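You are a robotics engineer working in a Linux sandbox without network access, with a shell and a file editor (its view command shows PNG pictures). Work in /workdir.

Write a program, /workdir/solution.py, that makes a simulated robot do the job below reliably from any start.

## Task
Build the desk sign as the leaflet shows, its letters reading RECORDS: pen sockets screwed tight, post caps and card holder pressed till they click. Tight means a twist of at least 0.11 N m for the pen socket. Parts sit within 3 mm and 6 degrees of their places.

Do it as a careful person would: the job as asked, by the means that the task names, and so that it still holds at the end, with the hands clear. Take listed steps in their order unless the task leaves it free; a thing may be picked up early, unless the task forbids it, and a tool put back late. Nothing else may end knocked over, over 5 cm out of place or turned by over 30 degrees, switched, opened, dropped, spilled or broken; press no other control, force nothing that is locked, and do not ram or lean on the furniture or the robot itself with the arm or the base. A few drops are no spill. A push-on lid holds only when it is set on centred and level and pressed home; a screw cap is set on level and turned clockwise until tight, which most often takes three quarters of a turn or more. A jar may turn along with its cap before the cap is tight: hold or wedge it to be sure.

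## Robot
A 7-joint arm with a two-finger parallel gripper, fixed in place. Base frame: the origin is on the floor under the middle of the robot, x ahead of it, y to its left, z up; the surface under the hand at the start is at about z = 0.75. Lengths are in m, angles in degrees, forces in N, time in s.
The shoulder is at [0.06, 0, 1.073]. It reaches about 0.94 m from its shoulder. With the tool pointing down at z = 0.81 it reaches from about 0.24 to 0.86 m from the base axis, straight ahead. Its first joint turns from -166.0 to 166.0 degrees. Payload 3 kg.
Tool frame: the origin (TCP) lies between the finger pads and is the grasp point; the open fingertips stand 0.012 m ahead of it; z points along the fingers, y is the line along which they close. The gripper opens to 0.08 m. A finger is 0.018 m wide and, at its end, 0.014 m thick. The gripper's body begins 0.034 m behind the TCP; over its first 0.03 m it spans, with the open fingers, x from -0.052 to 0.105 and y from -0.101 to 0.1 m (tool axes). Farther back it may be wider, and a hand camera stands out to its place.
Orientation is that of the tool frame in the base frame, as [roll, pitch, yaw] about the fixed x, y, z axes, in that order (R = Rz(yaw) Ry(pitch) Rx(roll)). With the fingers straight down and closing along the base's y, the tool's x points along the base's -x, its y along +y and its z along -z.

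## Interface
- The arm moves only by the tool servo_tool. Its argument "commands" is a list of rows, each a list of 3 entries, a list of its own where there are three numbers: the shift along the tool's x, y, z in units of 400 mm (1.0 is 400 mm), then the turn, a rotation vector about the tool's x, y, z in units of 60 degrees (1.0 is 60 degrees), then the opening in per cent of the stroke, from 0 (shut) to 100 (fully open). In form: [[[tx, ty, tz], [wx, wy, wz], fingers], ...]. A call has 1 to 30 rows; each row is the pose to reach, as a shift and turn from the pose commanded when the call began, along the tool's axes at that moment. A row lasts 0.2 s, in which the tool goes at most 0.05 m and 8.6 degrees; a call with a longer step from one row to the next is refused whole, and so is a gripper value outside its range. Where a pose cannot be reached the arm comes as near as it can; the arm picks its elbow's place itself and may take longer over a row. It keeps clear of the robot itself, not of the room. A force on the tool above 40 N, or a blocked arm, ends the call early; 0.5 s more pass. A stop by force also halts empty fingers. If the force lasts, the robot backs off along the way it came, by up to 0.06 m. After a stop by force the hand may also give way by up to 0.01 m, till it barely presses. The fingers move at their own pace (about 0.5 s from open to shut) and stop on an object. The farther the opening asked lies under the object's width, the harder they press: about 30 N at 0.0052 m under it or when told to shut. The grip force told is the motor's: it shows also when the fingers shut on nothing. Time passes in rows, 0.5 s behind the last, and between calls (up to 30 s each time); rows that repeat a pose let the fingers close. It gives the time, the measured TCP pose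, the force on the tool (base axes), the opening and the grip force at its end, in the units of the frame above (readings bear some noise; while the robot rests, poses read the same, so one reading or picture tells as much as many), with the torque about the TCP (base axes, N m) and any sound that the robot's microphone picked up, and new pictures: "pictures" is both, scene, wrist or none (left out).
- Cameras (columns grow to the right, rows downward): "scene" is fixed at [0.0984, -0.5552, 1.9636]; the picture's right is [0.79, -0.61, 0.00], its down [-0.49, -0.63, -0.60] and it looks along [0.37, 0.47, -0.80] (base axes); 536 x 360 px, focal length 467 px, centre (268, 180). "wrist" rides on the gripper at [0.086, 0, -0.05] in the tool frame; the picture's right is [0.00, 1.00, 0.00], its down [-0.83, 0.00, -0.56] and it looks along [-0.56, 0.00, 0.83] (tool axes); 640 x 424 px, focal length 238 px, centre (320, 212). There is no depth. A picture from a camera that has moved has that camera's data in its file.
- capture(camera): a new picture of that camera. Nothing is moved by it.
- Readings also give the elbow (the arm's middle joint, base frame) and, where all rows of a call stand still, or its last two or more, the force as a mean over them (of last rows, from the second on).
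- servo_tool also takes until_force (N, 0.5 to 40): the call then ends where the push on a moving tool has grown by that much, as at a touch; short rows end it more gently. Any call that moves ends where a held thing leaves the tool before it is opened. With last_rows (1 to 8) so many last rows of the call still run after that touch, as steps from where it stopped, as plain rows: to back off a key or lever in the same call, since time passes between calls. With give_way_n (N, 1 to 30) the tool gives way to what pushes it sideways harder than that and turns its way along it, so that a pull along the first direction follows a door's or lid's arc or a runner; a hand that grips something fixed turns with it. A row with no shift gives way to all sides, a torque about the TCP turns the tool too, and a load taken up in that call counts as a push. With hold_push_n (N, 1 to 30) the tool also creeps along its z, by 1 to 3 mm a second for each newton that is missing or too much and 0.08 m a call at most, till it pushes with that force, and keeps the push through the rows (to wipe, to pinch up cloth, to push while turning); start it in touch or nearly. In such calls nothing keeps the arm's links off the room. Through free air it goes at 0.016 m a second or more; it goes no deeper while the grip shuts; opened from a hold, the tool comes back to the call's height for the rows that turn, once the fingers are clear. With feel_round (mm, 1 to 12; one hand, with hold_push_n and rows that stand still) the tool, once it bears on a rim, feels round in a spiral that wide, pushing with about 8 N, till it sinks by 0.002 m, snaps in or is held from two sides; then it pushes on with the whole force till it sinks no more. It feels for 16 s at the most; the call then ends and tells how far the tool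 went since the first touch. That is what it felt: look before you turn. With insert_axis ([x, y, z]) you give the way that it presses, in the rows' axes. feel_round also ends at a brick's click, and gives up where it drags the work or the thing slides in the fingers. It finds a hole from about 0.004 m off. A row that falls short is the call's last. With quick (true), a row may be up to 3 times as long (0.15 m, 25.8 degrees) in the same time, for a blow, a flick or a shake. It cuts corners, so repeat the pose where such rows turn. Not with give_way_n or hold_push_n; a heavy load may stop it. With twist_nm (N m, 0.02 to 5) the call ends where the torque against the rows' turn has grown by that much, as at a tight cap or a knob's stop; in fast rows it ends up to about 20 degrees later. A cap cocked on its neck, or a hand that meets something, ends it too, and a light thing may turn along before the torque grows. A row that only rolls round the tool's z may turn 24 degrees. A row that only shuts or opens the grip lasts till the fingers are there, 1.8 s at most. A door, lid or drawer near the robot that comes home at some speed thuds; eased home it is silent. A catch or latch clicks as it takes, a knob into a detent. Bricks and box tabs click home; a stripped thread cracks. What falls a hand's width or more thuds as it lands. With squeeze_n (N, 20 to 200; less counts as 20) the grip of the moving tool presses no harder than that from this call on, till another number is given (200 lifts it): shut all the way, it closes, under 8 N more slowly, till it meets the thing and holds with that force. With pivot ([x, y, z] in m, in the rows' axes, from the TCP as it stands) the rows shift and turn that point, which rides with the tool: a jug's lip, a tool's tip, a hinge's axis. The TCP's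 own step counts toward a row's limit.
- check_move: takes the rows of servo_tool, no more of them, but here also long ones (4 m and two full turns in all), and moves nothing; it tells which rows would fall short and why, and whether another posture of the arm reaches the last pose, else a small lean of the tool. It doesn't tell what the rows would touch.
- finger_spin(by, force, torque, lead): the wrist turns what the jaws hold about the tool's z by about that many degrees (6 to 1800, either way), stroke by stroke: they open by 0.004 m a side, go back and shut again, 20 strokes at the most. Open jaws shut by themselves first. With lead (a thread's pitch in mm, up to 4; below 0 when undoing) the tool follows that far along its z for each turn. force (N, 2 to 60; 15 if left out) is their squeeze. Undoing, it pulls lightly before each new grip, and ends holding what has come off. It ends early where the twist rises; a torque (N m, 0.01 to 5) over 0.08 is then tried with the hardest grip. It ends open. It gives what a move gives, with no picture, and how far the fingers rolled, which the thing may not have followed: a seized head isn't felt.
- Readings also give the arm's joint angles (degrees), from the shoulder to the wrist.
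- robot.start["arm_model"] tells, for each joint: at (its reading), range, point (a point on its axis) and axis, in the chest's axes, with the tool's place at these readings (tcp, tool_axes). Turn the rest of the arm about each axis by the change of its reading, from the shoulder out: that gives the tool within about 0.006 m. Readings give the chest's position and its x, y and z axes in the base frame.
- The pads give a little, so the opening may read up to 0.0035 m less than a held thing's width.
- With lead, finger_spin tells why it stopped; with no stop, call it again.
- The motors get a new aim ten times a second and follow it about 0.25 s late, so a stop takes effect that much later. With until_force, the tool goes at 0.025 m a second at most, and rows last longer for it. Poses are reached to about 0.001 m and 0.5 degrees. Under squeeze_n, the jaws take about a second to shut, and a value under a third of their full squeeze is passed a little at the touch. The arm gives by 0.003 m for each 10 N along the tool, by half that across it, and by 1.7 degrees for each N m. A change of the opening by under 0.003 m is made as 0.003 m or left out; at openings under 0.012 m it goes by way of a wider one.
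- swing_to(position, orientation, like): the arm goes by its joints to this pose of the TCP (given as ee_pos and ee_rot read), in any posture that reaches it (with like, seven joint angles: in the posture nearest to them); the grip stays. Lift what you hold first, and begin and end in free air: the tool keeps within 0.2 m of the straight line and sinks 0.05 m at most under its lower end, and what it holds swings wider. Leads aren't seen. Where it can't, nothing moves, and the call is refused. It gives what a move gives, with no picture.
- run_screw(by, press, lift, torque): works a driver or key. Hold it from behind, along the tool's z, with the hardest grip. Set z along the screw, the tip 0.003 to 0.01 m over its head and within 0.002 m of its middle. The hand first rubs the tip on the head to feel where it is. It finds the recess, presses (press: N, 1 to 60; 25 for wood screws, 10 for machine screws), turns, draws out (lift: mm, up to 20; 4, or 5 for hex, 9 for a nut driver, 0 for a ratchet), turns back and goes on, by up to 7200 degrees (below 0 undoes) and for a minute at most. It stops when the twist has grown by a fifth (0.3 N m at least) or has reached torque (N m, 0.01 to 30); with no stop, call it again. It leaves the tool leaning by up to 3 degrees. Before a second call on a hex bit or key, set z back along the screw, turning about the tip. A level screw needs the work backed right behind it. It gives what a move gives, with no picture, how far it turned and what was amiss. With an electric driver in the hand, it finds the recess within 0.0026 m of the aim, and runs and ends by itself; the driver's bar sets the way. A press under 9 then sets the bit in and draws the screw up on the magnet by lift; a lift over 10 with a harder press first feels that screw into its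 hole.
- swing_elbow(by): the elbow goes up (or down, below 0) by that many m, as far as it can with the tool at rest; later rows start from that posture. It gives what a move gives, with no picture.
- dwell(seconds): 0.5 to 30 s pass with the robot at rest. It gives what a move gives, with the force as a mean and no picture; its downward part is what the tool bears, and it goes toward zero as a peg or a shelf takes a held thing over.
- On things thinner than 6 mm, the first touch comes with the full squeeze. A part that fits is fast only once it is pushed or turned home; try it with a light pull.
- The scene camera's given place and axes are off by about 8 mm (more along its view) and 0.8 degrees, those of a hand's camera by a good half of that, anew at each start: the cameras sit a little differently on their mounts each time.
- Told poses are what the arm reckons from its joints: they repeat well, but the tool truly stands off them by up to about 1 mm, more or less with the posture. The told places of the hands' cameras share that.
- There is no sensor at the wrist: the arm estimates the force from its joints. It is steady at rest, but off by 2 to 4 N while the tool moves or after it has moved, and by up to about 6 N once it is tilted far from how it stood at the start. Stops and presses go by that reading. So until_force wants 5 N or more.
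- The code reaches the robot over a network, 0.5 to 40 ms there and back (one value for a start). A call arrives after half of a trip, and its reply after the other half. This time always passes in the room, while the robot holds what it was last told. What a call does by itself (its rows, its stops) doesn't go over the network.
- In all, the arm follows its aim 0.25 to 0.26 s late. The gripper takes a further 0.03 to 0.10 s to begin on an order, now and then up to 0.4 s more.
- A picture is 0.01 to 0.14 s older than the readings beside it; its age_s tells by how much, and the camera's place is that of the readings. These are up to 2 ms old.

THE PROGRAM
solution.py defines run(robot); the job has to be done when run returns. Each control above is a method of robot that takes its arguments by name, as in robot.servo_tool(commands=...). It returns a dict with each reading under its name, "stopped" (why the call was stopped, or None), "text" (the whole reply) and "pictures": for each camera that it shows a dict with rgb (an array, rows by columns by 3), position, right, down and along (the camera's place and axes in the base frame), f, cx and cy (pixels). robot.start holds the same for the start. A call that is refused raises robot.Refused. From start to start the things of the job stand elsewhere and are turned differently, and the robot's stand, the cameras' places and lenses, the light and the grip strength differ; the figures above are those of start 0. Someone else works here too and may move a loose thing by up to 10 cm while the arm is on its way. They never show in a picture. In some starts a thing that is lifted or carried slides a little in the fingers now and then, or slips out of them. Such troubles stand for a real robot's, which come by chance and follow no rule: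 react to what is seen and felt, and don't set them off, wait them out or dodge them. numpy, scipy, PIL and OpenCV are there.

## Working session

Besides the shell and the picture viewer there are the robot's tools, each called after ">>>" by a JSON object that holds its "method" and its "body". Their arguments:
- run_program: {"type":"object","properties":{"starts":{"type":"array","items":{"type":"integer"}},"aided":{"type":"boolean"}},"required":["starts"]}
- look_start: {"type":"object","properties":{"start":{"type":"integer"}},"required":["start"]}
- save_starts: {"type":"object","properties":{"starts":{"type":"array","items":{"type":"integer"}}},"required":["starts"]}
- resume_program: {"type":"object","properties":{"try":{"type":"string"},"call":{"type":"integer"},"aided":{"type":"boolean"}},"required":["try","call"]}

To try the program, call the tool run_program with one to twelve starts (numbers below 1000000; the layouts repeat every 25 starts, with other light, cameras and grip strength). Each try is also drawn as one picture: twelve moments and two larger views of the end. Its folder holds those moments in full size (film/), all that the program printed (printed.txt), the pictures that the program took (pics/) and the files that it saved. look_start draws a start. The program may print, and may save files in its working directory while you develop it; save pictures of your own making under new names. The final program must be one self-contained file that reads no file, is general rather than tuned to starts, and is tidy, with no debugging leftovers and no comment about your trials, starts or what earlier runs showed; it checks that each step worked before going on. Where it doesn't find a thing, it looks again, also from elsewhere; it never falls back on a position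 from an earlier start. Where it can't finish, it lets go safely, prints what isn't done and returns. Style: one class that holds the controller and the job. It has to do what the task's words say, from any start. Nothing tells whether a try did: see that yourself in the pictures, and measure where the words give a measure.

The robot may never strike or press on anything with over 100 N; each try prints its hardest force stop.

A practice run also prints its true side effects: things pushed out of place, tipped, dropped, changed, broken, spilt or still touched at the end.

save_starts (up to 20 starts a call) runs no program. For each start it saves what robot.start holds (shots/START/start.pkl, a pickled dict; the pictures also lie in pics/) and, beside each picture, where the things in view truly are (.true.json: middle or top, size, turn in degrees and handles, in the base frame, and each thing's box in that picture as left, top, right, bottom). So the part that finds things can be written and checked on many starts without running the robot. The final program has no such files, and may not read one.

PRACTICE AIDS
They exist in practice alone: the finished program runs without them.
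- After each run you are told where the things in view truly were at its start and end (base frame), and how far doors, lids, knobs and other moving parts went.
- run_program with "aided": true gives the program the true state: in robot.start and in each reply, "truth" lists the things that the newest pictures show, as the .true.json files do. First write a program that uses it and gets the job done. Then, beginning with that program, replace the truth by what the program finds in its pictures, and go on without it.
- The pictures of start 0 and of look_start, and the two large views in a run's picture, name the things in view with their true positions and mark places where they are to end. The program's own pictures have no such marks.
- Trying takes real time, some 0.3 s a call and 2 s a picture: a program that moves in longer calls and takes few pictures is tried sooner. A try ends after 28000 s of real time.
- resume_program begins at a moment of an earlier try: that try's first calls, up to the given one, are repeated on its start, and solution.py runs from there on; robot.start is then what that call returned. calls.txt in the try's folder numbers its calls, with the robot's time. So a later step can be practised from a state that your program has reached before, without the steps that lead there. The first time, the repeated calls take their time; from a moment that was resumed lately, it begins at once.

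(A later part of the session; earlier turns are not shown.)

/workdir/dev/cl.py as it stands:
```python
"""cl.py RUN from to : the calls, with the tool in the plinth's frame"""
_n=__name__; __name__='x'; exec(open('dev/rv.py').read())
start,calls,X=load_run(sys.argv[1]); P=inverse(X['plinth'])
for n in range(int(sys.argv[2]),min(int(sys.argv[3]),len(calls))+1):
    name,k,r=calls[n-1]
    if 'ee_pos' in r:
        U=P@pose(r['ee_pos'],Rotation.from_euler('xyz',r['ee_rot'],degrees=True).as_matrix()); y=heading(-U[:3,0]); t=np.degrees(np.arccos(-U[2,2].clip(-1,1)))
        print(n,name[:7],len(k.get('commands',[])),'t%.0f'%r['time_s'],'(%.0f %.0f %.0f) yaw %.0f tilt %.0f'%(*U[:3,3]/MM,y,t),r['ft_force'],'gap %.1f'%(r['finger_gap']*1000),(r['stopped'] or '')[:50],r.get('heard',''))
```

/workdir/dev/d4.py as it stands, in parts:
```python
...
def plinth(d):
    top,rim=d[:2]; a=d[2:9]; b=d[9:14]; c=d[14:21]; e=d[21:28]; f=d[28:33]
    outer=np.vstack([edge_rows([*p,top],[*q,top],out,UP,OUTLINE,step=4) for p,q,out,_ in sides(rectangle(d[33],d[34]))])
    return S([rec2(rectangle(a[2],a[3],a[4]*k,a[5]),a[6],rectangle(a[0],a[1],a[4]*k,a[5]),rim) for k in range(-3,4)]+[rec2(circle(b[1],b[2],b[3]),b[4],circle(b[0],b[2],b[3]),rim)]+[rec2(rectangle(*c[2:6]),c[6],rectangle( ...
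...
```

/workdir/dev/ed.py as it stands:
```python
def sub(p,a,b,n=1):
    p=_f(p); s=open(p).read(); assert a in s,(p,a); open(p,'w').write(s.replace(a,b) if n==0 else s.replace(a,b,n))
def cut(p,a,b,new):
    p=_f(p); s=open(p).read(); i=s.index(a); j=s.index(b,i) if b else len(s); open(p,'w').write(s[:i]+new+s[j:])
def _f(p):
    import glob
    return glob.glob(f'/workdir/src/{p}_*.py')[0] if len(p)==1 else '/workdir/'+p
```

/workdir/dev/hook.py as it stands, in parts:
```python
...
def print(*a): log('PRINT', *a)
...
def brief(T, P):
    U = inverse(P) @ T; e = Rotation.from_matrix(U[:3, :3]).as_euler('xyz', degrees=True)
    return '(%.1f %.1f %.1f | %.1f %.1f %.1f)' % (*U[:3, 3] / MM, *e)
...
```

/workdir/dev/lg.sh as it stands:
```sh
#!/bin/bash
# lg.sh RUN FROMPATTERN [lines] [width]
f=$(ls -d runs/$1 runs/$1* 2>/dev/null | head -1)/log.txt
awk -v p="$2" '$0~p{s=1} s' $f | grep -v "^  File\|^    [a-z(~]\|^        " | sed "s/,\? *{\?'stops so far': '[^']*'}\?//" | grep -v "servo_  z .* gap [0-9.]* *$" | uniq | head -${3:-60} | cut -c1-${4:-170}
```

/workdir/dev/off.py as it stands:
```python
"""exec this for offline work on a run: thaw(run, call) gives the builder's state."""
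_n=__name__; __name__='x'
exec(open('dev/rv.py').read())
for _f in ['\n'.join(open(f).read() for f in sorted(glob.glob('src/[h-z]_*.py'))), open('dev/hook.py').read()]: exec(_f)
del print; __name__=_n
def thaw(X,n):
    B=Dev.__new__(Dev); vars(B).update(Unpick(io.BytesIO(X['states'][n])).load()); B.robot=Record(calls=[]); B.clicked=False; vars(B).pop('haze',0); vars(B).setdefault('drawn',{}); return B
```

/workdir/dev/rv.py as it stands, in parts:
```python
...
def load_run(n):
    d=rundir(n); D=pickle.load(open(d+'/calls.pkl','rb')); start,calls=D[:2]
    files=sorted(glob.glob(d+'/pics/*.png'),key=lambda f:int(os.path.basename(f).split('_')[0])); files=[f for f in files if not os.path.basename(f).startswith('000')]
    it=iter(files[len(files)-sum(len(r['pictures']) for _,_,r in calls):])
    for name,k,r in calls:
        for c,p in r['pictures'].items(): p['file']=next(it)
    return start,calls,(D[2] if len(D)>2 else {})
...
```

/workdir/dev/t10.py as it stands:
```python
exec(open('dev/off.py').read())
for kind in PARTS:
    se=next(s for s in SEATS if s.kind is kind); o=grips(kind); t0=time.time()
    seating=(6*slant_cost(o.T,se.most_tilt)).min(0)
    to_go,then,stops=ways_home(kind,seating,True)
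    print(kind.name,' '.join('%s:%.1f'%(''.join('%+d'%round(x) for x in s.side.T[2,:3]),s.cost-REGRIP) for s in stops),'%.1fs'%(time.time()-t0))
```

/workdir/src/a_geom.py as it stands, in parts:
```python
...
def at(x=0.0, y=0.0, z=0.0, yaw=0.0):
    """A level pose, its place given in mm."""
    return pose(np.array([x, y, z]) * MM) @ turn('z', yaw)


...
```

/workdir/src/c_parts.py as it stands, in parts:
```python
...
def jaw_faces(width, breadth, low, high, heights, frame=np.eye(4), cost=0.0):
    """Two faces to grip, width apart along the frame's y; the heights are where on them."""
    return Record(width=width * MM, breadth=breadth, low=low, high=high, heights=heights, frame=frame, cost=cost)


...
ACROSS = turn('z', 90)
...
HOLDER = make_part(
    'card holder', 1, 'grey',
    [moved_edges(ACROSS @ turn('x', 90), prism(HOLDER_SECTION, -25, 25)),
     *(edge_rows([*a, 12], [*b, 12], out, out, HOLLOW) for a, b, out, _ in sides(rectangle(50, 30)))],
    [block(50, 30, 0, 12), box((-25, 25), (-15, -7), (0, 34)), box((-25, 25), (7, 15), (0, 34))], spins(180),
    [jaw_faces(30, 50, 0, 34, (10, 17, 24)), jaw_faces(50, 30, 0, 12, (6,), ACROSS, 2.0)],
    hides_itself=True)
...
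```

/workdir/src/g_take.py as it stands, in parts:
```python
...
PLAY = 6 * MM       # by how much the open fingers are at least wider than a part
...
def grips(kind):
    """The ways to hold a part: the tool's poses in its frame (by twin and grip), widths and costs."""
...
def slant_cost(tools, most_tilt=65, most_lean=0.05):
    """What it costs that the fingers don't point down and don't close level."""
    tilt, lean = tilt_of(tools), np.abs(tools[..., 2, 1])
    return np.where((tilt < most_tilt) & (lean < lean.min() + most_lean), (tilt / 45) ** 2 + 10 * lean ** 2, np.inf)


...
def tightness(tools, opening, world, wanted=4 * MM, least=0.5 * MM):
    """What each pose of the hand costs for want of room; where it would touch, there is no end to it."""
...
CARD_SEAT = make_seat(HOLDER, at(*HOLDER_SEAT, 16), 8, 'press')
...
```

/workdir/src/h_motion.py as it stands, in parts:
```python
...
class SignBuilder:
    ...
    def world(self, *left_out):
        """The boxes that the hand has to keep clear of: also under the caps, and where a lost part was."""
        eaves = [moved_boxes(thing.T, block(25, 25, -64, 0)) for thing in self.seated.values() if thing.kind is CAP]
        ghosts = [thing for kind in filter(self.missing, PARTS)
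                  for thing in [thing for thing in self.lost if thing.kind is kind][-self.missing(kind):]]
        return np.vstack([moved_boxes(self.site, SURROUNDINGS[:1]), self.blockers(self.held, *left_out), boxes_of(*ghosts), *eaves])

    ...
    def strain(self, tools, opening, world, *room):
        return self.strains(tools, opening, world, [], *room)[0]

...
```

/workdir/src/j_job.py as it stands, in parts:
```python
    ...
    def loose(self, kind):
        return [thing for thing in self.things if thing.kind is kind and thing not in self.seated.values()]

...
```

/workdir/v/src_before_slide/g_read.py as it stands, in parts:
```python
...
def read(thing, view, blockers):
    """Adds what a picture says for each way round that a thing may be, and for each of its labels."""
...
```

>>> {"method": "run_program", "body": {"starts": [25,27,28,29,30,31,33,34,35,36,38,40]}}

```text
start 25: the program ran to its end; ended at 915 s after 422 calls; force stops 3, the hardest at 40 N; side effects: none; picture: runs/025_start25/film.png
truly, at the start (base frame, m): sign plinth middle [0.635, 0.06, 0.766], turned -90.0 degrees; letter block middle [0.565, 0.415, 0.78], turned -90.0 degrees; letter block middle [0.786, 0.411, 0.772], turned 80.0 degrees; letter block middle [0.565, 0.295, 0.78], turned -90.0 degrees; letter block middle [0.565, 0.475, 0.78], turned -90.0 degrees; letter block middle [0.63, 0.325, 0.78], turned -90.0 degrees; letter block middle [0.63, 0.445, 0.78], turned -90.0 degrees; letter block middle [0.416, 0.269, 0.772], turned -98.0 degrees; grooved post middle [0.698, 0.48, 0.802], turned -90.0 degrees; grooved post middle [0.698, 0.425, 0.802], turned -90.0 degrees; name plate middle [0.75, 0.385, 0.788], turned -90.0 degrees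; red desk pen middle [0.734, -0.363, 0.834], turned -90.0 degrees; blue desk pen middle [0.735, -0.303, 0.834], turned -90.0 degrees; clip pot middle [0.642, -0.209, 0.781], turned -18.0 degrees; card pack middle [0.735, -0.2, 0.794], turned -90.0 degrees; violet inkpot middle [0.604, -0.275, 0.791], turned -15.0 degrees
truly, at the end (base frame, m): sign plinth middle [0.634, 0.058, 0.766], turned -90.0 degrees; letter block middle [0.424, 0.425, 0.78], turned -89.0 degrees; letter block middle [0.786, 0.411, 0.772], turned 80.0 degrees; letter block middle [0.426, 0.305, 0.78], turned -89.0 degrees; letter block middle [0.422, 0.485, 0.78], turned -89.0 degrees; letter block middle [0.49, 0.336, 0.78], turned -89.0 degrees; letter block middle [0.488, 0.457, 0.78], turned -89.0 degrees; letter block middle [0.456, 0.181, 0.772], turned -105.0 degrees; grooved post middle [0.692, -0.033, 0.802], turned 90.0 degrees; grooved post middle [0.692, 0.148, 0.802], turned -90.0 degrees; name plate middle [0.692, 0.058, 0.804], turned -90.0 degrees; red desk pen middle [0.678, -0.367, 0.834], turned -88.0 degrees; blue desk pen middle [0.676, -0.307, 0.834], turned -88.0 degrees; clip pot middle [0.577, -0.214, 0.781], turned -16.0 degrees; card pack middle [0.668, -0.202, 0.794], turned -88.0 degrees; violet inkpot middle [0.54, -0.281, 0.791], turned -13.0 degrees
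there is no room to take the card holder; there is no room to take the card holder; there is no room to take the card holder; there is no room to take the card holder; not done: card holder, inkpot, clip pot, card pack, letter R, letter E, letter C, letter O, le; calls 422 cpu 64

start 27: the program ran to its end; ended at 866 s after 415 calls; force stops 0; side effects: none; picture: runs/025_start27/film.png
truly, at the start (base frame, m): sign plinth middle [0.644, -0.147, 0.766], turned -90.0 degrees; letter block middle [0.565, 0.215, 0.78], turned -90.0 degrees; letter block middle [0.63, 0.185, 0.78], turned -90.0 degrees; letter block middle [0.565, 0.095, 0.78], turned -90.0 degrees; letter block middle [0.565, 0.275, 0.78], turned -90.0 degrees; letter block middle [0.63, 0.125, 0.78], turned -90.0 degrees; letter block middle [0.63, 0.245, 0.78], turned -90.0 degrees; letter block middle [0.493, 0.136, 0.772], turned 44.0 degrees; grooved post middle [0.698, 0.28, 0.802], turned -90.0 degrees; grooved post middle [0.698, 0.225, 0.802], turned -90.0 degrees; name plate middle [0.75, 0.185, 0.788], turned -90.0 degrees; red desk pen middle [0.726, -0.561, 0.834], turned -87.0 degrees; blue desk pen middle [0.723, -0.501, 0.834], turned -87.0 degrees; clip pot middle [0.589, -0.552, 0.781], turned -159.0 degrees; card pack middle [0.718, -0.398, 0.794], turned -87.0 degrees; violet inkpot middle [0.551, -0.433, 0.791], turned 130.0 degrees
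truly, at the end (base frame, m): sign plinth middle [0.644, -0.147, 0.766], turned -90.0 degrees; letter block middle [0.565, 0.215, 0.78], turned -90.0 degrees; letter block middle [0.63, 0.185, 0.78], turned -90.0 degrees; letter block middle [0.565, 0.095, 0.78], turned -90.0 degrees; letter block middle [0.565, 0.275, 0.78], turned -90.0 degrees; letter block middle [0.63, 0.125, 0.78], turned -90.0 degrees; letter block middle [0.63, 0.245, 0.78], turned -90.0 degrees; letter block middle [0.493, 0.136, 0.772], turned 44.0 degrees; grooved post middle [0.701, -0.057, 0.802], turned -90.0 degrees; grooved post middle [0.702, -0.237, 0.802], turned 90.0 degrees; name plate middle [0.702, -0.148, 0.804], turned -90.0 degrees; red desk pen middle [0.731, -0.568, 0.834], turned -88.0 degrees; blue desk pen middle [0.728, -0.508, 0.834], turned -88.0 degrees; clip pot middle [0.589, -0.554, 0.781], turned -160.0 degrees; card pack middle [0.719, -0.401, 0.794], turned -88.0 degrees; violet inkpot middle [0.553, -0.434, 0.791], turned 129.0 degrees
there is no room to take the card holder; there is no room to take the card holder; there is no room to take the card holder; there is no room to take the card holder; not done: card holder, inkpot, clip pot, card pack, letter R, letter E, letter C, letter O, le; calls 415 cpu 63

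start 28: the program ran to its end; ended at 785 s after 359 calls; force stops 0; side effects: none; picture: runs/025_start28/film.png
truly, at the start (base frame, m): sign plinth middle [0.585, -0.04, 0.766], turned -90.0 degrees; letter block middle [0.515, 0.315, 0.78], turned -90.0 degrees; letter block middle [0.58, 0.285, 0.78], turned -90.0 degrees; letter block middle [0.515, 0.195, 0.78], turned -90.0 degrees; letter block middle [0.515, 0.375, 0.78], turned -90.0 degrees; letter block middle [0.58, 0.225, 0.78], turned -90.0 degrees; letter block middle [0.743, 0.242, 0.772], turned 99.0 degrees; letter block middle [0.414, 0.253, 0.772], turned -158.0 degrees; grooved post middle [0.648, 0.38, 0.802], turned -90.0 degrees; grooved post middle [0.648, 0.325, 0.802], turned -90.0 degrees; name plate middle [0.7, 0.285, 0.788], turned -90.0 degrees; red desk pen middle [0.684, -0.463, 0.834], turned -90.0 degrees; blue desk pen middle [0.685, -0.403, 0.834], turned -90.0 degrees; clip pot middle [0.525, -0.46, 0.781], turned -90.0 degrees; card pack middle [0.685, -0.3, 0.794], turned -90.0 degrees; violet inkpot middle [0.499, -0.389, 0.791], turned -161.0 degrees
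truly, at the end (base frame, m): sign plinth middle [0.583, -0.041, 0.766], turned -91.0 degrees; letter block middle [0.515, 0.315, 0.78], turned -90.0 degrees; letter block middle [0.58, 0.285, 0.78], turned -90.0 degrees; letter block middle [0.515, 0.195, 0.78], turned -90.0 degrees; letter block middle [0.515, 0.375, 0.78], turned -90.0 degrees; letter block middle [0.58, 0.225, 0.78], turned -90.0 degrees; letter block middle [0.743, 0.242, 0.772], turned 99.0 degrees; letter block middle [0.414, 0.253, 0.772], turned -158.0 degrees; grooved post middle [0.64, -0.131, 0.802], turned 89.0 degrees; grooved post middle [0.642, 0.048, 0.802], turned -91.0 degrees; name plate middle [0.641, -0.042, 0.804], turned -91.0 degrees; red desk pen middle [0.684, -0.463, 0.834], turned -90.0 degrees; blue desk pen middle [0.685, -0.403, 0.834], turned -90.0 degrees; clip pot middle [0.525, -0.46, 0.781], turned -90.0 degrees; card pack middle [0.685, -0.3, 0.794], turned -90.0 degrees; violet inkpot middle [0.499, -0.389, 0.791], turned -161.0 degrees
there is no room to take the card holder; there is no room to take the card holder; there is no room to take the card holder; there is no room to take the card holder; not done: card holder, inkpot, clip pot, card pack, letter R, letter E, letter C, letter O, le; calls 359 cpu 50

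start 29: the program ran to its end; ended at 900 s after 407 calls; force stops 0; side effects: none; picture: runs/025_start29/film.png
truly, at the start (base frame, m): sign plinth middle [0.585, 0.01, 0.766], turned -90.0 degrees; letter block middle [0.733, 0.29, 0.772], turned -140.0 degrees; letter block middle [0.581, 0.339, 0.78], turned -102.0 degrees; letter block middle [0.498, 0.265, 0.78], turned -102.0 degrees; letter block middle [0.536, 0.441, 0.78], turned -102.0 degrees; letter block middle [0.568, 0.28, 0.78], turned -102.0 degrees; letter block middle [0.593, 0.398, 0.78], turned -102.0 degrees; letter block middle [0.511, 0.323, 0.78], turned -102.0 degrees; grooved post middle [0.667, 0.418, 0.802], turned -102.0 degrees; grooved post middle [0.655, 0.364, 0.802], turned -102.0 degrees; name plate middle [0.698, 0.314, 0.788], turned -102.0 degrees; red desk pen middle [0.679, -0.409, 0.834], turned -92.0 degrees; blue desk pen middle [0.682, -0.349, 0.834], turned -92.0 degrees; clip pot middle [0.587, -0.401, 0.781], turned -67.0 degrees; card pack middle [0.686, -0.247, 0.794], turned -92.0 degrees; violet inkpot middle [0.489, -0.342, 0.791], turned 118.0 degrees
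truly, at the end (base frame, m): sign plinth middle [0.582, 0.005, 0.766], turned -91.0 degrees; letter block middle [0.733, 0.29, 0.772], turned -140.0 degrees; letter block middle [0.58, 0.339, 0.78], turned -102.0 degrees; letter block middle [0.498, 0.265, 0.78], turned -102.0 degrees; letter block middle [0.536, 0.441, 0.78], turned -102.0 degrees; letter block middle [0.568, 0.281, 0.78], turned -102.0 degrees; letter block middle [0.593, 0.398, 0.78], turned -102.0 degrees; letter block middle [0.511, 0.323, 0.78], turned -102.0 degrees; grooved post middle [0.642, 0.094, 0.802], turned -91.0 degrees; grooved post middle [0.638, -0.086, 0.802], turned 89.0 degrees; name plate middle [0.64, 0.004, 0.804], turned -91.0 degrees; red desk pen middle [0.679, -0.409, 0.834], turned -92.0 degrees; blue desk pen middle [0.682, -0.349, 0.834], turned -92.0 degrees; clip pot middle [0.587, -0.401, 0.781], turned -67.0 degrees; card pack middle [0.686, -0.247, 0.794], turned -92.0 degrees; violet inkpot middle [0.489, -0.342, 0.791], turned 118.0 degrees
there is no room to take the card holder; there is no room to take the card holder; there is no room to take the card holder; there is no room to take the card holder; not done: card holder, inkpot, clip pot, card pack, letter R, letter E, letter C, letter O, le; calls 407 cpu 64

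start 30: the program ran to its end; ended at 858 s after 448 calls; force stops 0; side effects: none; picture: runs/025_start30/film.png
truly, at the start (base frame, m): sign plinth middle [0.685, -0.04, 0.766], turned -90.0 degrees; letter block middle [0.615, 0.315, 0.78], turned -90.0 degrees; letter block middle [0.835, 0.281, 0.772], turned -91.0 degrees; letter block middle [0.615, 0.195, 0.78], turned -90.0 degrees; letter block middle [0.615, 0.375, 0.78], turned -90.0 degrees; letter block middle [0.68, 0.225, 0.78], turned -90.0 degrees; letter block middle [0.68, 0.345, 0.78], turned -90.0 degrees; letter block middle [0.508, 0.185, 0.772], turned -53.0 degrees; grooved post middle [0.748, 0.38, 0.802], turned -90.0 degrees; grooved post middle [0.748, 0.325, 0.802], turned -90.0 degrees; name plate middle [0.8, 0.285, 0.788], turned -90.0 degrees; red desk pen middle [0.784, -0.463, 0.834], turned -90.0 degrees; blue desk pen middle [0.785, -0.403, 0.834], turned -90.0 degrees; clip pot middle [0.625, -0.46, 0.781], turned -90.0 degrees; card pack middle [0.785, -0.3, 0.794], turned -90.0 degrees; violet inkpot middle [0.589, -0.411, 0.791], turned 73.0 degrees
truly, at the end (base frame, m): sign plinth middle [0.684, -0.04, 0.766], turned -90.0 degrees; letter block middle [0.615, 0.315, 0.78], turned -90.0 degrees; letter block middle [0.835, 0.281, 0.772], turned -91.0 degrees; letter block middle [0.615, 0.195, 0.78], turned -90.0 degrees; letter block middle [0.615, 0.375, 0.78], turned -90.0 degrees; letter block middle [0.68, 0.225, 0.78], turned -90.0 degrees; letter block middle [0.68, 0.345, 0.78], turned -90.0 degrees; letter block middle [0.508, 0.185, 0.772], turned -53.0 degrees; grooved post middle [0.743, 0.049, 0.802], turned -90.0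 degrees; grooved post middle [0.741, -0.131, 0.802], turned 90.0 degrees; name plate middle [0.742, -0.042, 0.804], turned -90.0 degrees; red desk pen middle [0.771, -0.464, 0.834], turned -91.0 degrees; blue desk pen middle [0.773, -0.405, 0.834], turned -91.0 degrees; clip pot middle [0.607, -0.456, 0.781], turned -92.0 degrees; card pack middle [0.771, -0.301, 0.794], turned -91.0 degrees; violet inkpot middle [0.572, -0.407, 0.791], turned 71.0 degrees
there is no room to take the card holder; there is no room to take the card holder; there is no room to take the card holder; there is no room to take the card holder; not done: card holder, inkpot, clip pot, card pack, letter R, letter E, letter C, letter O, le; calls 448 cpu 63

start 31: the program ran to its end; ended at 815 s after 394 calls; force stops 0; side effects: none; picture: runs/025_start31/film.png
truly, at the start (base frame, m): sign plinth middle [0.585, 0.06, 0.766], turned -90.0 degrees; letter block middle [0.515, 0.415, 0.78], turned -90.0 degrees; letter block middle [0.747, 0.391, 0.772], turned 88.0 degrees; letter block middle [0.515, 0.295, 0.78], turned -90.0 degrees; letter block middle [0.515, 0.475, 0.78], turned -90.0 degrees; letter block middle [0.749, 0.471, 0.772], turned 163.0 degrees; letter block middle [0.734, 0.324, 0.772], turned 178.0 degrees; letter block middle [0.357, 0.296, 0.772], turned 155.0 degrees; grooved post middle [0.648, 0.48, 0.802], turned -90.0 degrees; grooved post middle [0.648, 0.425, 0.802], turned -90.0 degrees; name plate middle [0.7, 0.385, 0.788], turned -90.0 degrees; red desk pen middle [0.665, -0.368, 0.834], turned -91.0 degrees; blue desk pen middle [0.667, -0.308, 0.834], turned -91.0 degrees; clip pot middle [0.576, -0.232, 0.781], turned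 -146.0 degrees; card pack middle [0.669, -0.205, 0.794], turned -91.0 degrees; violet inkpot middle [0.52, -0.117, 0.783], turned 65.0 degrees
truly, at the end (base frame, m): sign plinth middle [0.584, 0.058, 0.766], turned -90.0 degrees; letter block middle [0.515, 0.415, 0.78], turned -90.0 degrees; letter block middle [0.747, 0.391, 0.772], turned 88.0 degrees; letter block middle [0.515, 0.295, 0.78], turned -90.0 degrees; letter block middle [0.515, 0.475, 0.78], turned -90.0 degrees; letter block middle [0.749, 0.471, 0.772], turned 163.0 degrees; letter block middle [0.734, 0.324, 0.772], turned 178.0 degrees; letter block middle [0.357, 0.296, 0.772], turned 155.0 degrees; grooved post middle [0.643, 0.147, 0.802], turned -90.0 degrees; grooved post middle [0.642, -0.032, 0.802], turned 90.0 degrees; name plate middle [0.642, 0.058, 0.804], turned -90.0 degrees; red desk pen middle [0.665, -0.368, 0.834], turned -91.0 degrees; blue desk pen middle [0.667, -0.308, 0.834], turned -91.0 degrees; clip pot middle [0.576, -0.232, 0.781], turned -146.0 degrees; card pack middle [0.669, -0.205, 0.794], turned -91.0 degrees; violet inkpot middle [0.521, -0.116, 0.782], turned 90.0 degrees
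there is no room to take the card holder; there is no room to take the card holder; there is no room to take the card holder; there is no room to take the card holder; not done: card holder, inkpot, clip pot, card pack, letter R, letter E, letter C, letter O, le; calls 394 cpu 58

start 33: the program ran to its end; ended at 1006 s after 511 calls; force stops 5, the hardest at 108 N; side effects: none; picture: runs/025_start33/film.png
truly, at the start (base frame, m): sign plinth middle [0.583, -0.093, 0.766], turned -90.0 degrees; letter block middle [0.515, 0.265, 0.78], turned -90.0 degrees; letter block middle [0.744, 0.172, 0.772], turned 172.0 degrees; letter block middle [0.372, 0.136, 0.772], turned 109.0 degrees; letter block middle [0.515, 0.325, 0.78], turned -90.0 degrees; letter block middle [0.778, 0.261, 0.763], turned 18.0 degrees; letter block middle [0.58, 0.295, 0.78], turned -90.0 degrees; letter block middle [0.515, 0.205, 0.78], turned -90.0 degrees; grooved post middle [0.648, 0.33, 0.802], turned -90.0 degrees; grooved post middle [0.648, 0.275, 0.802], turned -90.0 degrees; name plate middle [0.7, 0.235, 0.788], turned -90.0 degrees; red desk pen middle [0.684, -0.513, 0.834], turned -90.0 degrees; blue desk pen middle [0.685, -0.453, 0.834], turned -90.0 degrees; clip pot middle [0.525, -0.51, 0.781], turned -90.0 degrees; card pack middle [0.685, -0.35, 0.794], turned -90.0 degrees; violet inkpot middle [0.487, -0.288, 0.791], turned 94.0 degrees
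truly, at the end (base frame, m): sign plinth middle [0.578, -0.105, 0.766], turned -92.0 degrees; letter block middle [0.515, 0.265, 0.78], turned -90.0 degrees; letter block middle [0.744, 0.172, 0.772], turned 172.0 degrees; letter block middle [0.372, 0.136, 0.772], turned 109.0 degrees; letter block middle [0.515, 0.325, 0.78], turned -90.0 degrees; letter block middle [0.778, 0.261, 0.763], turned 18.0 degrees; letter block middle [0.58, 0.295, 0.78], turned -90.0 degrees; letter block middle [0.515, 0.205, 0.78], turned -90.0 degrees; grooved post middle [0.633, -0.196, 0.802], turned 88.0 degrees; grooved post middle [0.639, -0.016, 0.802], turned -92.0 degrees; name plate middle [0.636, -0.105, 0.804], turned -92.0 degrees; red desk pen middle [0.685, -0.518, 0.834], turned -91.0 degrees; blue desk pen middle [0.686, -0.461, 0.834], turned -92.0 degrees; clip pot middle [0.52, -0.51, 0.781], turned -91.0 degrees; card pack middle [0.684, -0.354, 0.794], turned -91.0 degrees; violet inkpot middle [0.487, -0.287, 0.791], turned 92.0 degrees
there is no room to take the card holder; there is no room to take the card holder; there is no room to take the card holder; there is no room to take the card holder; not done: card holder, inkpot, clip pot, card pack, letter R, letter E, letter C, letter O, le; calls 511 cpu 70

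start 34: the program ran to its end; ended at 878 s after 433 calls; force stops 0; side effects: none; picture: runs/025_start34/film.png
truly, at the start (base frame, m): sign plinth middle [0.585, 0.01, 0.766], turned -90.0 degrees; letter block middle [0.515, 0.365, 0.78], turned -90.0 degrees; letter block middle [0.58, 0.335, 0.78], turned -90.0 degrees; letter block middle [0.515, 0.245, 0.78], turned -90.0 degrees; letter block middle [0.515, 0.425, 0.78], turned -90.0 degrees; letter block middle [0.764, 0.253, 0.758], turned 75.0 degrees; letter block middle [0.58, 0.395, 0.78], turned -90.0 degrees; letter block middle [0.441, 0.307, 0.772], turned 62.0 degrees; grooved post middle [0.648, 0.43, 0.802], turned -90.0 degrees; grooved post middle [0.648, 0.375, 0.802], turned -90.0 degrees; name plate middle [0.7, 0.335, 0.788], turned -90.0 degrees; red desk pen middle [0.684, -0.413, 0.834], turned -90.0 degrees; blue desk pen middle [0.685, -0.353, 0.834], turned -90.0 degrees; clip pot middle [0.544, -0.385, 0.781], turned 47.0 degrees; card pack middle [0.685, -0.25, 0.794], turned -90.0 degrees; violet inkpot middle [0.595, -0.202, 0.791], turned -93.0 degrees
truly, at the end (base frame, m): sign plinth middle [0.584, 0.009, 0.766], turned -90.0 degrees; letter block middle [0.515, 0.365, 0.78], turned -90.0 degrees; letter block middle [0.58, 0.335, 0.78], turned -90.0 degrees; letter block middle [0.515, 0.245, 0.78], turned -90.0 degrees; letter block middle [0.515, 0.425, 0.78], turned -90.0 degrees; letter block middle [0.764, 0.253, 0.758], turned 75.0 degrees; letter block middle [0.58, 0.395, 0.78], turned -90.0 degrees; letter block middle [0.441, 0.307, 0.772], turned 62.0 degrees; grooved post middle [0.642, -0.081, 0.802], turned 90.0 degrees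; grooved post middle [0.642, 0.098, 0.802], turned -90.0 degrees; name plate middle [0.643, 0.009, 0.804], turned -90.0 degrees; red desk pen middle [0.691, -0.415, 0.834], turned -90.0 degrees; blue desk pen middle [0.691, -0.354, 0.834], turned -90.0 degrees; clip pot middle [0.545, -0.385, 0.781], turned 46.0 degrees; card pack middle [0.687, -0.25, 0.794], turned -90.0 degrees; violet inkpot middle [0.597, -0.202, 0.791], turned -93.0 degrees
there is no room to take the card holder; there is no room to take the card holder; there is no room to take the card holder; there is no room to take the card holder; not done: card holder, inkpot, clip pot, card pack, letter R, letter E, letter C, letter O, le; calls 433 cpu 58

start 35: the program ran to its end; ended at 232 s after 130 calls; force stops 0; side effects: none; picture: runs/025_start35/film.png
truly, at the start (base frame, m): sign plinth middle [0.635, -0.14, 0.766], turned -90.0 degrees; letter block middle [0.565, 0.215, 0.78], turned -90.0 degrees; letter block middle [0.63, 0.185, 0.78], turned -90.0 degrees; letter block middle [0.516, 0.127, 0.772], turned 102.0 degrees; letter block middle [0.789, 0.277, 0.772], turned -133.0 degrees; letter block middle [0.63, 0.125, 0.78], turned -90.0 degrees; letter block middle [0.789, 0.204, 0.772], turned 30.0 degrees; letter block middle [0.368, 0.106, 0.772], turned 65.0 degrees; grooved post middle [0.698, 0.28, 0.802], turned -90.0 degrees; grooved post middle [0.698, 0.225, 0.802], turned -90.0 degrees; name plate middle [0.75, 0.185, 0.788], turned -90.0 degrees; red desk pen middle [0.734, -0.563, 0.834], turned -90.0 degrees; blue desk pen middle [0.735, -0.503, 0.834], turned -90.0 degrees; clip pot middle [0.575, -0.56, 0.781], turned -90.0 degrees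; card pack middle [0.735, -0.4, 0.794], turned -90.0 degrees; violet inkpot middle [0.633, -0.551, 0.791], turned -168.0 degrees
truly, at the end (base frame, m): sign plinth middle [0.635, -0.14, 0.766], turned -90.0 degrees; letter block middle [0.565, 0.215, 0.78], turned -90.0 degrees; letter block middle [0.63, 0.185, 0.78], turned -90.0 degrees; letter block middle [0.516, 0.127, 0.772], turned 102.0 degrees; letter block middle [0.789, 0.277, 0.772], turned -133.0 degrees; letter block middle [0.63, 0.125, 0.78], turned -90.0 degrees; letter block middle [0.789, 0.204, 0.772], turned 30.0 degrees; letter block middle [0.368, 0.106, 0.772], turned 65.0 degrees; grooved post middle [0.698, 0.28, 0.802], turned -90.0 degrees; grooved post middle [0.698, 0.225, 0.802], turned -90.0 degrees; name plate middle [0.75, 0.185, 0.788], turned -90.0 degrees; red desk pen middle [0.737, -0.569, 0.834], turned -90.0 degrees; blue desk pen middle [0.737, -0.507, 0.834], turned -90.0 degrees; clip pot middle [0.572, -0.562, 0.781], turned -90.0 degrees; card pack middle [0.733, -0.402, 0.794], turned -90.0 degrees; violet inkpot middle [0.63, -0.553, 0.791], turned -169.0 degrees
there is no room to take the pen socket; there is no room to take the pen socket; there is no room to take the pen socket; there is no room to take the pen socket; not done: pen socket, pen socket, post, post, name plate, post cap, post cap, card holder, ink; calls 130 cpu 39

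start 36: the program ran to its end; ended at 760 s after 369 calls; force stops 0; side effects: none; picture: runs/025_start36/film.png
truly, at the start (base frame, m): sign plinth middle [0.585, 0.01, 0.766], turned -90.0 degrees; letter block middle [0.515, 0.365, 0.78], turned -90.0 degrees; letter block middle [0.738, 0.272, 0.772], turned -63.0 degrees; letter block middle [0.395, 0.237, 0.772], turned 99.0 degrees; letter block middle [0.746, 0.372, 0.772], turned -2.0 degrees; letter block middle [0.58, 0.275, 0.78], turned -90.0 degrees; letter block middle [0.58, 0.395, 0.78], turned -90.0 degrees; letter block middle [0.439, 0.298, 0.772], turned -119.0 degrees; grooved post middle [0.648, 0.43, 0.802], turned -90.0 degrees; grooved post middle [0.648, 0.375, 0.802], turned -90.0 degrees; name plate middle [0.7, 0.335, 0.788], turned -90.0 degrees; red desk pen middle [0.684, -0.413, 0.834], turned -90.0 degrees; blue desk pen middle [0.685, -0.353, 0.834], turned -90.0 degrees; clip pot middle [0.484, -0.389, 0.781], turned 61.0 degrees; card pack middle [0.685, -0.25, 0.794], turned -90.0 degrees; violet inkpot middle [0.499, -0.305, 0.791], turned 136.0 degrees
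truly, at the end (base frame, m): sign plinth middle [0.584, 0.01, 0.766], turned -90.0 degrees; letter block middle [0.515, 0.365, 0.78], turned -90.0 degrees; letter block middle [0.738, 0.272, 0.772], turned -63.0 degrees; letter block middle [0.395, 0.237, 0.772], turned 99.0 degrees; letter block middle [0.746, 0.372, 0.772], turned -2.0 degrees; letter block middle [0.58, 0.275, 0.78], turned -90.0 degrees; letter block middle [0.58, 0.395, 0.78], turned -90.0 degrees; letter block middle [0.439, 0.298, 0.772], turned -119.0 degrees; grooved post middle [0.641, -0.081, 0.802], turned 90.0 degrees; grooved post middle [0.642, 0.1, 0.802], turned -90.0 degrees; name plate middle [0.642, 0.01, 0.804], turned -90.0 degrees; red desk pen middle [0.692, -0.415, 0.834], turned -90.0 degrees; blue desk pen middle [0.692, -0.355, 0.834], turned -90.0 degrees; clip pot middle [0.487, -0.391, 0.781], turned 61.0 degrees; card pack middle [0.688, -0.251, 0.794], turned -90.0 degrees; violet inkpot middle [0.502, -0.307, 0.791], turned 136.0 degrees
there is no room to take the card holder; there is no room to take the card holder; there is no room to take the card holder; there is no room to take the card holder; not done: card holder, inkpot, clip pot, card pack, letter R, letter E, letter C, letter O, le; calls 369 cpu 43

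start 38: the program ran to its end; ended at 838 s after 403 calls; force stops 0; side effects: none; picture: runs/025_start38/film.png
truly, at the start (base frame, m): sign plinth middle [0.635, -0.04, 0.766], turned -90.0 degrees; letter block middle [0.565, 0.315, 0.78], turned -90.0 degrees; letter block middle [0.791, 0.283, 0.772], turned 171.0 degrees; letter block middle [0.446, 0.196, 0.772], turned 68.0 degrees; letter block middle [0.565, 0.375, 0.78], turned -90.0 degrees; letter block middle [0.63, 0.225, 0.78], turned -90.0 degrees; letter block middle [0.63, 0.345, 0.78], turned -90.0 degrees; letter block middle [0.565, 0.255, 0.78], turned -90.0 degrees; grooved post middle [0.698, 0.38, 0.802], turned -90.0 degrees; grooved post middle [0.698, 0.325, 0.802], turned -90.0 degrees; name plate middle [0.75, 0.285, 0.788], turned -90.0 degrees; red desk pen middle [0.734, -0.463, 0.834], turned -90.0 degrees; blue desk pen middle [0.735, -0.403, 0.834], turned -90.0 degrees; clip pot middle [0.553, -0.353, 0.781], turned 170.0 degrees; card pack middle [0.735, -0.3, 0.794], turned -90.0 degrees; violet inkpot middle [0.499, -0.201, 0.762], turned -4.0 degrees
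truly, at the end (base frame, m): sign plinth middle [0.635, -0.041, 0.766], turned -90.0 degrees; letter block middle [0.565, 0.315, 0.78], turned -90.0 degrees; letter block middle [0.791, 0.283, 0.772], turned 171.0 degrees; letter block middle [0.446, 0.196, 0.772], turned 68.0 degrees; letter block middle [0.565, 0.375, 0.78], turned -90.0 degrees; letter block middle [0.63, 0.225, 0.78], turned -90.0 degrees; letter block middle [0.63, 0.345, 0.78], turned -90.0 degrees; letter block middle [0.565, 0.255, 0.78], turned -90.0 degrees; grooved post middle [0.692, 0.049, 0.802], turned -90.0 degrees; grooved post middle [0.692, -0.131, 0.802], turned 90.0 degrees; name plate middle [0.693, -0.041, 0.804], turned -90.0 degrees; red desk pen middle [0.741, -0.466, 0.834], turned -90.0 degrees; blue desk pen middle [0.741, -0.405, 0.834], turned -90.0 degrees; clip pot middle [0.555, -0.354, 0.781], turned 170.0 degrees; card pack middle [0.737, -0.301, 0.794], turned -90.0 degrees; violet inkpot middle [0.499, -0.201, 0.762], turned -4.0 degrees
there is no room to take the card holder; there is no room to take the card holder; there is no room to take the card holder; there is no room to take the card holder; not done: card holder, inkpot, clip pot, card pack, letter R, letter E, letter C, letter O, le; calls 403 cpu 51

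start 40: the program ran to its end; ended at 879 s after 397 calls; force stops 0; side effects: none; picture: runs/025_start40/film.png
truly, at the start (base frame, m): sign plinth middle [0.641, -0.095, 0.766], turned -90.0 degrees; letter block middle [0.565, 0.265, 0.78], turned -90.0 degrees; letter block middle [0.63, 0.235, 0.78], turned -90.0 degrees; letter block middle [0.565, 0.145, 0.78], turned -90.0 degrees; letter block middle [0.565, 0.325, 0.78], turned -90.0 degrees; letter block middle [0.63, 0.175, 0.78], turned -90.0 degrees; letter block middle [0.791, 0.206, 0.772], turned 146.0 degrees; letter block middle [0.511, 0.191, 0.772], turned 7.0 degrees; grooved post middle [0.698, 0.33, 0.802], turned -90.0 degrees; grooved post middle [0.698, 0.275, 0.802], turned -90.0 degrees; name plate middle [0.75, 0.235, 0.788], turned -90.0 degrees; red desk pen middle [0.726, -0.514, 0.834], turned -88.0 degrees; blue desk pen middle [0.724, -0.454, 0.834], turned -88.0 degrees; clip pot middle [0.556, -0.487, 0.781], turned 87.0 degrees; card pack middle [0.72, -0.351, 0.794], turned -88.0 degrees; violet inkpot middle [0.571, -0.403, 0.791], turned -19.0 degrees
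truly, at the end (base frame, m): sign plinth middle [0.64, -0.095, 0.766], turned -90.0 degrees; letter block middle [0.565, 0.265, 0.78], turned -90.0 degrees; letter block middle [0.63, 0.235, 0.78], turned -90.0 degrees; letter block middle [0.565, 0.145, 0.78], turned -90.0 degrees; letter block middle [0.565, 0.325, 0.78], turned -90.0 degrees; letter block middle [0.63, 0.175, 0.78], turned -90.0 degrees; letter block middle [0.791, 0.206, 0.772], turned 146.0 degrees; letter block middle [0.511, 0.191, 0.772], turned 7.0 degrees; grooved post middle [0.698, 0.33, 0.802], turned -90.0 degrees; grooved post middle [0.698, 0.275, 0.802], turned -90.0 degrees; name plate middle [0.75, 0.235, 0.788], turned -90.0 degrees; red desk pen middle [0.725, -0.511, 0.834], turned -88.0 degrees; blue desk pen middle [0.723, -0.451, 0.834], turned -88.0 degrees; clip pot middle [0.55, -0.485, 0.781], turned 87.0 degrees; card pack middle [0.715, -0.348, 0.794], turned -88.0 degrees; violet inkpot middle [0.566, -0.4, 0.791], turned -19.0 degrees
there is no room to take the pen socket; there is no room to take the pen socket; no pen socket is to be seen; no pen socket is to be seen; not done: pen socket, post, post, name plate, post cap, post cap, card holder, inkpot, clip po; calls 397 cpu 72
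```

```bash
cd /workdir; export OMP_NUM_THREADS=1; for s in 25 27 28 29 30 31 33 34 35 36 38 40; do echo -n "$s: "; grep -E "^PRINT" runs/025_start$s/log.txt | uniq -c | cut -c5-70 | grep -v "not done\|take the card holder" | tr '\n' ';'; echo; done; grep -n -E "above 40|force on the tool (rose|was|went)|blocked" runs/025_start{25,33}/log.txt | cut -c1-200; cat > /tmp/q.py <<'E'
exec(open('dev/off.py').read())
start,calls,X=load_run('025_start28')
for n in sorted(X['states']):
    B=thaw(X,n)
    if len(B.seated)==7 and B.loose(HOLDER):
        t=B.loose(HOLDER)[0]; print(n,brief(t.T,B.site)); 
        o=grips(HOLDER); se=CARD_SEAT; seating=6*slant_cost(o.T,se.most_tilt); some=np.isfinite(seating); op=np.broadcast_to(o.width+PLAY,seating.shape)
        tools=B.plinth.T@se.T@o.T[some]
        for nm,w in (('all',B.world(t)),('no eaves',B.world(t)[:-2])):
            print(nm,np.isfinite(tightness(tools,op[some],w)).sum(),np.isfinite(B.strain(tools,op[some],w)).sum(),len(tools))
        break
E
python /tmp/q.py
```

```text
25: 
27:   1 PRINT the pen socket slipped out;  1 PRINT the pen socket is not where it was;
28: 
29: 
30:   1 PRINT the post cap slipped out;
31:   1 PRINT the pen socket slipped out;  1 PRINT the post cap slipped out;
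33:   1 PRINT the pen socket is not where it was;  1 PRINT the post does not come over its seat;  1 PRINT the arm was stopped in row 3: the force on the tool pass;  1 PRINT the post does not go in;  2 PRINT the post slipped out;
34:   1 PRINT the post does not go in;
35:   8 PRINT there is no room to take the pen socket;
36: 
38:   1 PRINT the pen socket slipped out;
40:   5 PRINT there is no room to take the pen socket;  2 PRINT no pen socket is to be seen;
269 (268.4 -86.0 14.0 | 0.0 -0.0 173.6)
all 0 0 134
no eaves 0 0 134
```

```bash
cd /workdir; export OMP_NUM_THREADS=1; cat > /tmp/e.py <<'E'
exec(open('dev/ed.py').read())
sub('c','jaw_faces(50, 30, 0, 12, (6,), ACROSS, 2.0)','jaw_faces(50, 8, 0, 34, (10, 17, 24), ACROSS @ at(11), 0.5)')
E
python /tmp/e.py; python /tmp/q.py; python dev/t10.py | grep holder; cat dev/savestate.py; dev/lg.sh 025_start33 "TAKE.*post " 64 150
```

```text
269 (268.4 -86.0 14.0 | 0.0 -0.0 173.6)
all 32 10 222
no eaves 32 10 222
card holder +0+0+1:0.0 +0+1+0:6.9 +0-1+0:6.9 -1+0+0:5.8 +1+0+0:5.8 +0+0-1:12.2 0.0s
import sys,pickle,glob,re
for d in sorted(glob.glob('runs/0[1-9][0-9]_start*')):
    if int(d[5:8])<int(sys.argv[1]): continue
    try: X=pickle.load(open(d+'/calls.pkl','rb'))[2]
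    except Exception as e: continue
    n=min(X.get('states',{}) or [0])
    if 30<n<80: open('v/state%d.pkl'%(int(d.split('start')[1])%25),'wb').write(X['states'][n]); print(d,n)
  TAKE #188 post   (-367.6 66.3 8.0 | 0.0 0.0 1.0) tool (-367.6 66.3 69.0 | -180.0 0.0 1.0) open 24 cost 0.1 home cpu 31
   refit #191 post 0.79 (-367.2 66.8 8.0 | 0.0 0.0 -0.5) [0.4 0.5 0.0 | -0.0 0.0 -1.5] [ 2.7 -0. ]
     #193 servo_ until_for=9 z 67.8 F [-0.5, 0.4, 2.1] gap 31.8  
   refit #194 post 0.67 (-367.0 66.2 8.0 | 0.0 0.0 -0.0) [0.1 -0.6 0.0 | 0.0 0.0 0.5] [ 3.9 -0. ]
  OVER #197
   hold #201 0.64 [0.3 -0.1 0.7 | 0.2 0.7 0.0]
   follow #201 plinth 0.70 [0.1 0.6 -0.0 | 0.0 -0.0 0.1]
   seat [-0.4 -0.2 -0.0 | 0.0 -0.0 -0.0]
     #203 servo_ until_for=7 z 70.1 F [-0.3, -3.4, 3.5] gap 18.0  
   inserted #203 [1.3 -0.2 -0.5 | 0.0 -0.3 -0.1]
   follow #206 plinth 0.74 [0.2 -0.3 -0.0 | 0.0 -0.0 0.1]
   refit #206 post 0.79 (-88.1 56.9 8.0 | 0.0 -0.0 -1.1) [0.2 -0.2 0.0 | -0.0 0.0 -0.7] [ 7.3 -0. ]
   misfit 0.11
STEP #206 3 post  
  TAKE #206 post   (-422.7 66.7 8.0 | 0.0 0.0 -1.2) tool (-422.7 66.6 69.0 | -180.0 0.0 -1.2) open 24 cost 0.1 home cpu 31
   refit #209 post 0.74 (-421.4 66.9 8.0 | 0.0 0.0 0.1) [1.3 0.3 0.0 | 0.0 0.0 1.3] [3.2 0. ]
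     #211 servo_ until_for=9 z 68.9 F [-1.8, 0.1, 0.9] gap 32.1  
   refit #212 post 0.54 (-420.5 66.7 8.0 | 0.0 0.0 0.1) [0.9 -0.2 0.0 | 0.0 -0.0 0.1] [4. 0.]
  OVER #214
     #219 servo_  z 107.7 F [-2.6, 0.9, 6.1] gap 17.7 row 2: the force on the tool passed its limit at 53 N (the readings are from after the stop) 
   hold #220 0.60 [0.2 -0.0 0.7 | -0.3 2.2 0.1]
   follow #220 plinth 0.61 [10.4 -3.1 -0.0 | -0.0 -0.0 -1.0]
   seat [-0.1 -0.0 -0.0 | -0.0 -0.0 0.0]
     #223 servo_  z 106.7 F [-4.6, 3.0, 7.7] gap 17.7 row 2: the force on the tool passed its limit at 50 N (the readings are from after the stop) 
   hold #224 0.70 [0.0 0.2 0.2 | -0.1 1.0 0.0]
   follow #224 plinth 0.63 [0.5 0.0 -0.0 | 0.0 0.0 -0.1]
   seat [-0.2 0.6 0.0 | 0.0 -0.0 0.0]
     #227 servo_  z 107.6 F [-0.8, 1.9, 8.5] gap 17.7 row 2: the force on the tool passed its limit at 47 N (the readings are from after the stop) 
   hold #228 0.72 [-0.1 -0.1 -0.2 | -0.0 -1.3 0.0]
   follow #228 plinth 0.62 [-0.1 -0.1 0.0 | -0.0 -0.0 -0.1]
   seat [0.4 1.2 0.0 | 0.0 -0.0 0.0]
     #231 servo_  z 107.3 F [-2.5, 0.6, 9.4] gap 17.7 row 2: the force on the tool passed its limit at 52 N (the readings are from after the stop) 
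   hold #232 0.70 [-0.1 0.1 -0.2 | -0.0 -0.9 0.0]
   follow #232 plinth 0.62 [0.0 0.2 -0.0 | 0.0 -0.0 -0.0]
   seat [0.7 0.2 0.0 | 0.0 -0.0 -0.0]
PRINT the post does not come over its seat
     #236 servo_  z 83.2 F [-2.0, 0.9, 1.3] gap 17.7 row 3: the force on the tool passed its limit at 108 N (the readings are from after the stop) 
PRINT the arm was stopped in row 3: the force on the tool passed its limit at 108 N (the readings are from after the stop); the commanded pose is now 
STEP #236 3 post  
  OVER #236
   hold #240 0.71 [0.2 -0.0 0.4 | -0.1 3.1 0.0]
   follow #240 plinth 0.62 [0.1 0.1 0.0 | 0.0 -0.0 -0.2]
   seat [0.3 0.2 0.0 | 0.0 -0.0 0.0]
   hold #244 0.59 [0.1 -0.0 0.3 | -0.2 -0.6 0.1]
   follow #244 plinth 0.61 [0.3 -0.3 -0.0 | 0.0 0.0 0.1]
   seat [0.2 0.2 -0.0 | 0.0 0.0 0.0]
     #247 servo_ until_for=7 z 91.4 F [-1.7, 3.3, 1.8] gap 17.7 row 3: touch 
     #248 servo_ hold_push=10 feel_roun=2.5 z 91.8 F [3.4, 9.0, 4.4] gap 17.7  {'the tool went since the first touch': [0.0, -0.0022, 0.0004]}
     #249 servo_ until_for=7 z 91.8 F [-1.1, 1.8, 0.2] gap 17.7 row 3: touch 
  OVER #250
   hold #253 0.67 [-0.1 0.0 -0.3 | -0.2 0.8 0.1]
   follow #253 plinth 0.61 [-0.3 0.1 -0.0 | 0.0 0.0 -0.0]
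   seat [0.2 0.1 -0.0 | 0.0 0.0 0.0]
     #256 servo_ until_for=7 z 91.6 F [3.2, -1.3, 0.6] gap 17.7 row 3: touch 
     #257 servo_ hold_push=10 feel_roun=4 z 91.2 F [-2.3, -2.3, 10.6] gap 17.7  {'the tool went since the first touch': [-0.0014, 0.0006, -0.0002]}
     #258 servo_ until_for=7 z 91.3 F [-0.2, -3.8, 2.4] gap 17.7 row 4: touch 
  OVER #259
   hold #263 0.71 [0.1 -0.1 0.2 | -0.0 -0.8 0.1]
   follow #263 plinth 0.61 [0.0 -0.7 0.0 | -0.0 0.0 -0.1]
   seat [0.5 0.3 0.0 | 0.0 0.0 0.0]
     #266 servo_ until_for=7 z 91.2 F [-0.3, 4.5, 0.5] gap 17.7 row 3: touch 
     #267 servo_ hold_push=10 feel_roun=5 z 91.4 F [0.2, 2.6, 1.5] gap 17.7 row 3: it sank and bears again, or is held from two sides {'the tool went 
     #268 servo_ until_for=7 z 91.3 F [0.5, 1.0, 2.4] gap 17.7 row 4: touch 
PRINT the post does not go in
```

```bash
cd /workdir; export OMP_NUM_THREADS=1; python dev/savestate.py 25 >/dev/null; python dev/cl.py 025_start33 212 237 | cut -c1-90;  python dev/rv.py 025_start33 half=70 201 220 232 240
```

```text
213 servo_t 2 t537 (-421 67 69) yaw 180 tilt 0 [-1.8, 0.2, 1.2] gap 18.0  
214 servo_t 4 t539 (-422 67 89) yaw 180 tilt 0 [-0.4, 1.2, 1.8] gap 18.0  
215 servo_t 23 t544 (-46 61 173) yaw 48 tilt 1 [-0.6, 1.0, 1.0] gap 17.7  
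216 servo_t 8 t546 (91 55 174) yaw -0 tilt 1 [-0.7, -0.9, 0.2] gap 17.7  
217 servo_t 4 t548 (91 58 107) yaw -0 tilt 1 [-1.7, 2.3, 19.1] gap 17.7  
218 servo_t 2 t548 (91 58 108) yaw -0 tilt 1 [-2.0, 4.7, 35.2] gap 17.7  
219 servo_t 2 t549 (92 58 108) yaw -0 tilt 1 [-2.6, 0.9, 6.1] gap 17.7 stopped in row 2: t
221 servo_t 3 t550 (100 53 108) yaw -1 tilt 2 [-1.1, 5.4, 22.2] gap 17.7  
222 servo_t 2 t552 (101 53 107) yaw -1 tilt 2 [-2.3, 9.4, 35.4] gap 17.7  
223 servo_t 2 t552 (102 53 107) yaw -1 tilt 1 [-4.6, 3.0, 7.7] gap 17.7 stopped in row 2: 
225 servo_t 3 t554 (101 53 107) yaw -2 tilt 2 [-3.1, 3.8, 19.3] gap 17.7  
226 servo_t 2 t554 (102 53 107) yaw -1 tilt 2 [-5.3, 6.9, 33.4] gap 17.7  
227 servo_t 2 t555 (102 54 108) yaw -1 tilt 3 [-0.8, 1.9, 8.5] gap 17.7 stopped in row 2: 
229 servo_t 3 t557 (104 53 108) yaw -1 tilt 2 [-4.4, 0.2, 24.1] gap 17.7  
230 servo_t 2 t558 (104 53 107) yaw -2 tilt 2 [-5.3, 0.6, 38.6] gap 17.7  
231 servo_t 2 t558 (105 54 107) yaw -2 tilt 2 [-2.5, 0.6, 9.4] gap 17.7 stopped in row 2: 
233 servo_t 2 t559 (104 54 110) yaw -2 tilt 2 [0.2, -0.4, 0.3] gap 17.7  
234 servo_t 3 t560 (104 54 121) yaw -2 tilt 2 [0.2, 0.4, -0.1] gap 17.7  
235 servo_t 18 t565 (-400 -180 151) yaw 30 tilt 1 [0.4, 0.6, -0.2] gap 17.7  
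236 servo_t 3 t566 (-400 -180 83) yaw 30 tilt 1 [-2.0, 0.9, 1.3] gap 17.7 stopped in row 3
237 servo_t 19 t570 (104 50 144) yaw -1 tilt 1 [0.3, 0.2, 1.1] gap 17.7  
```

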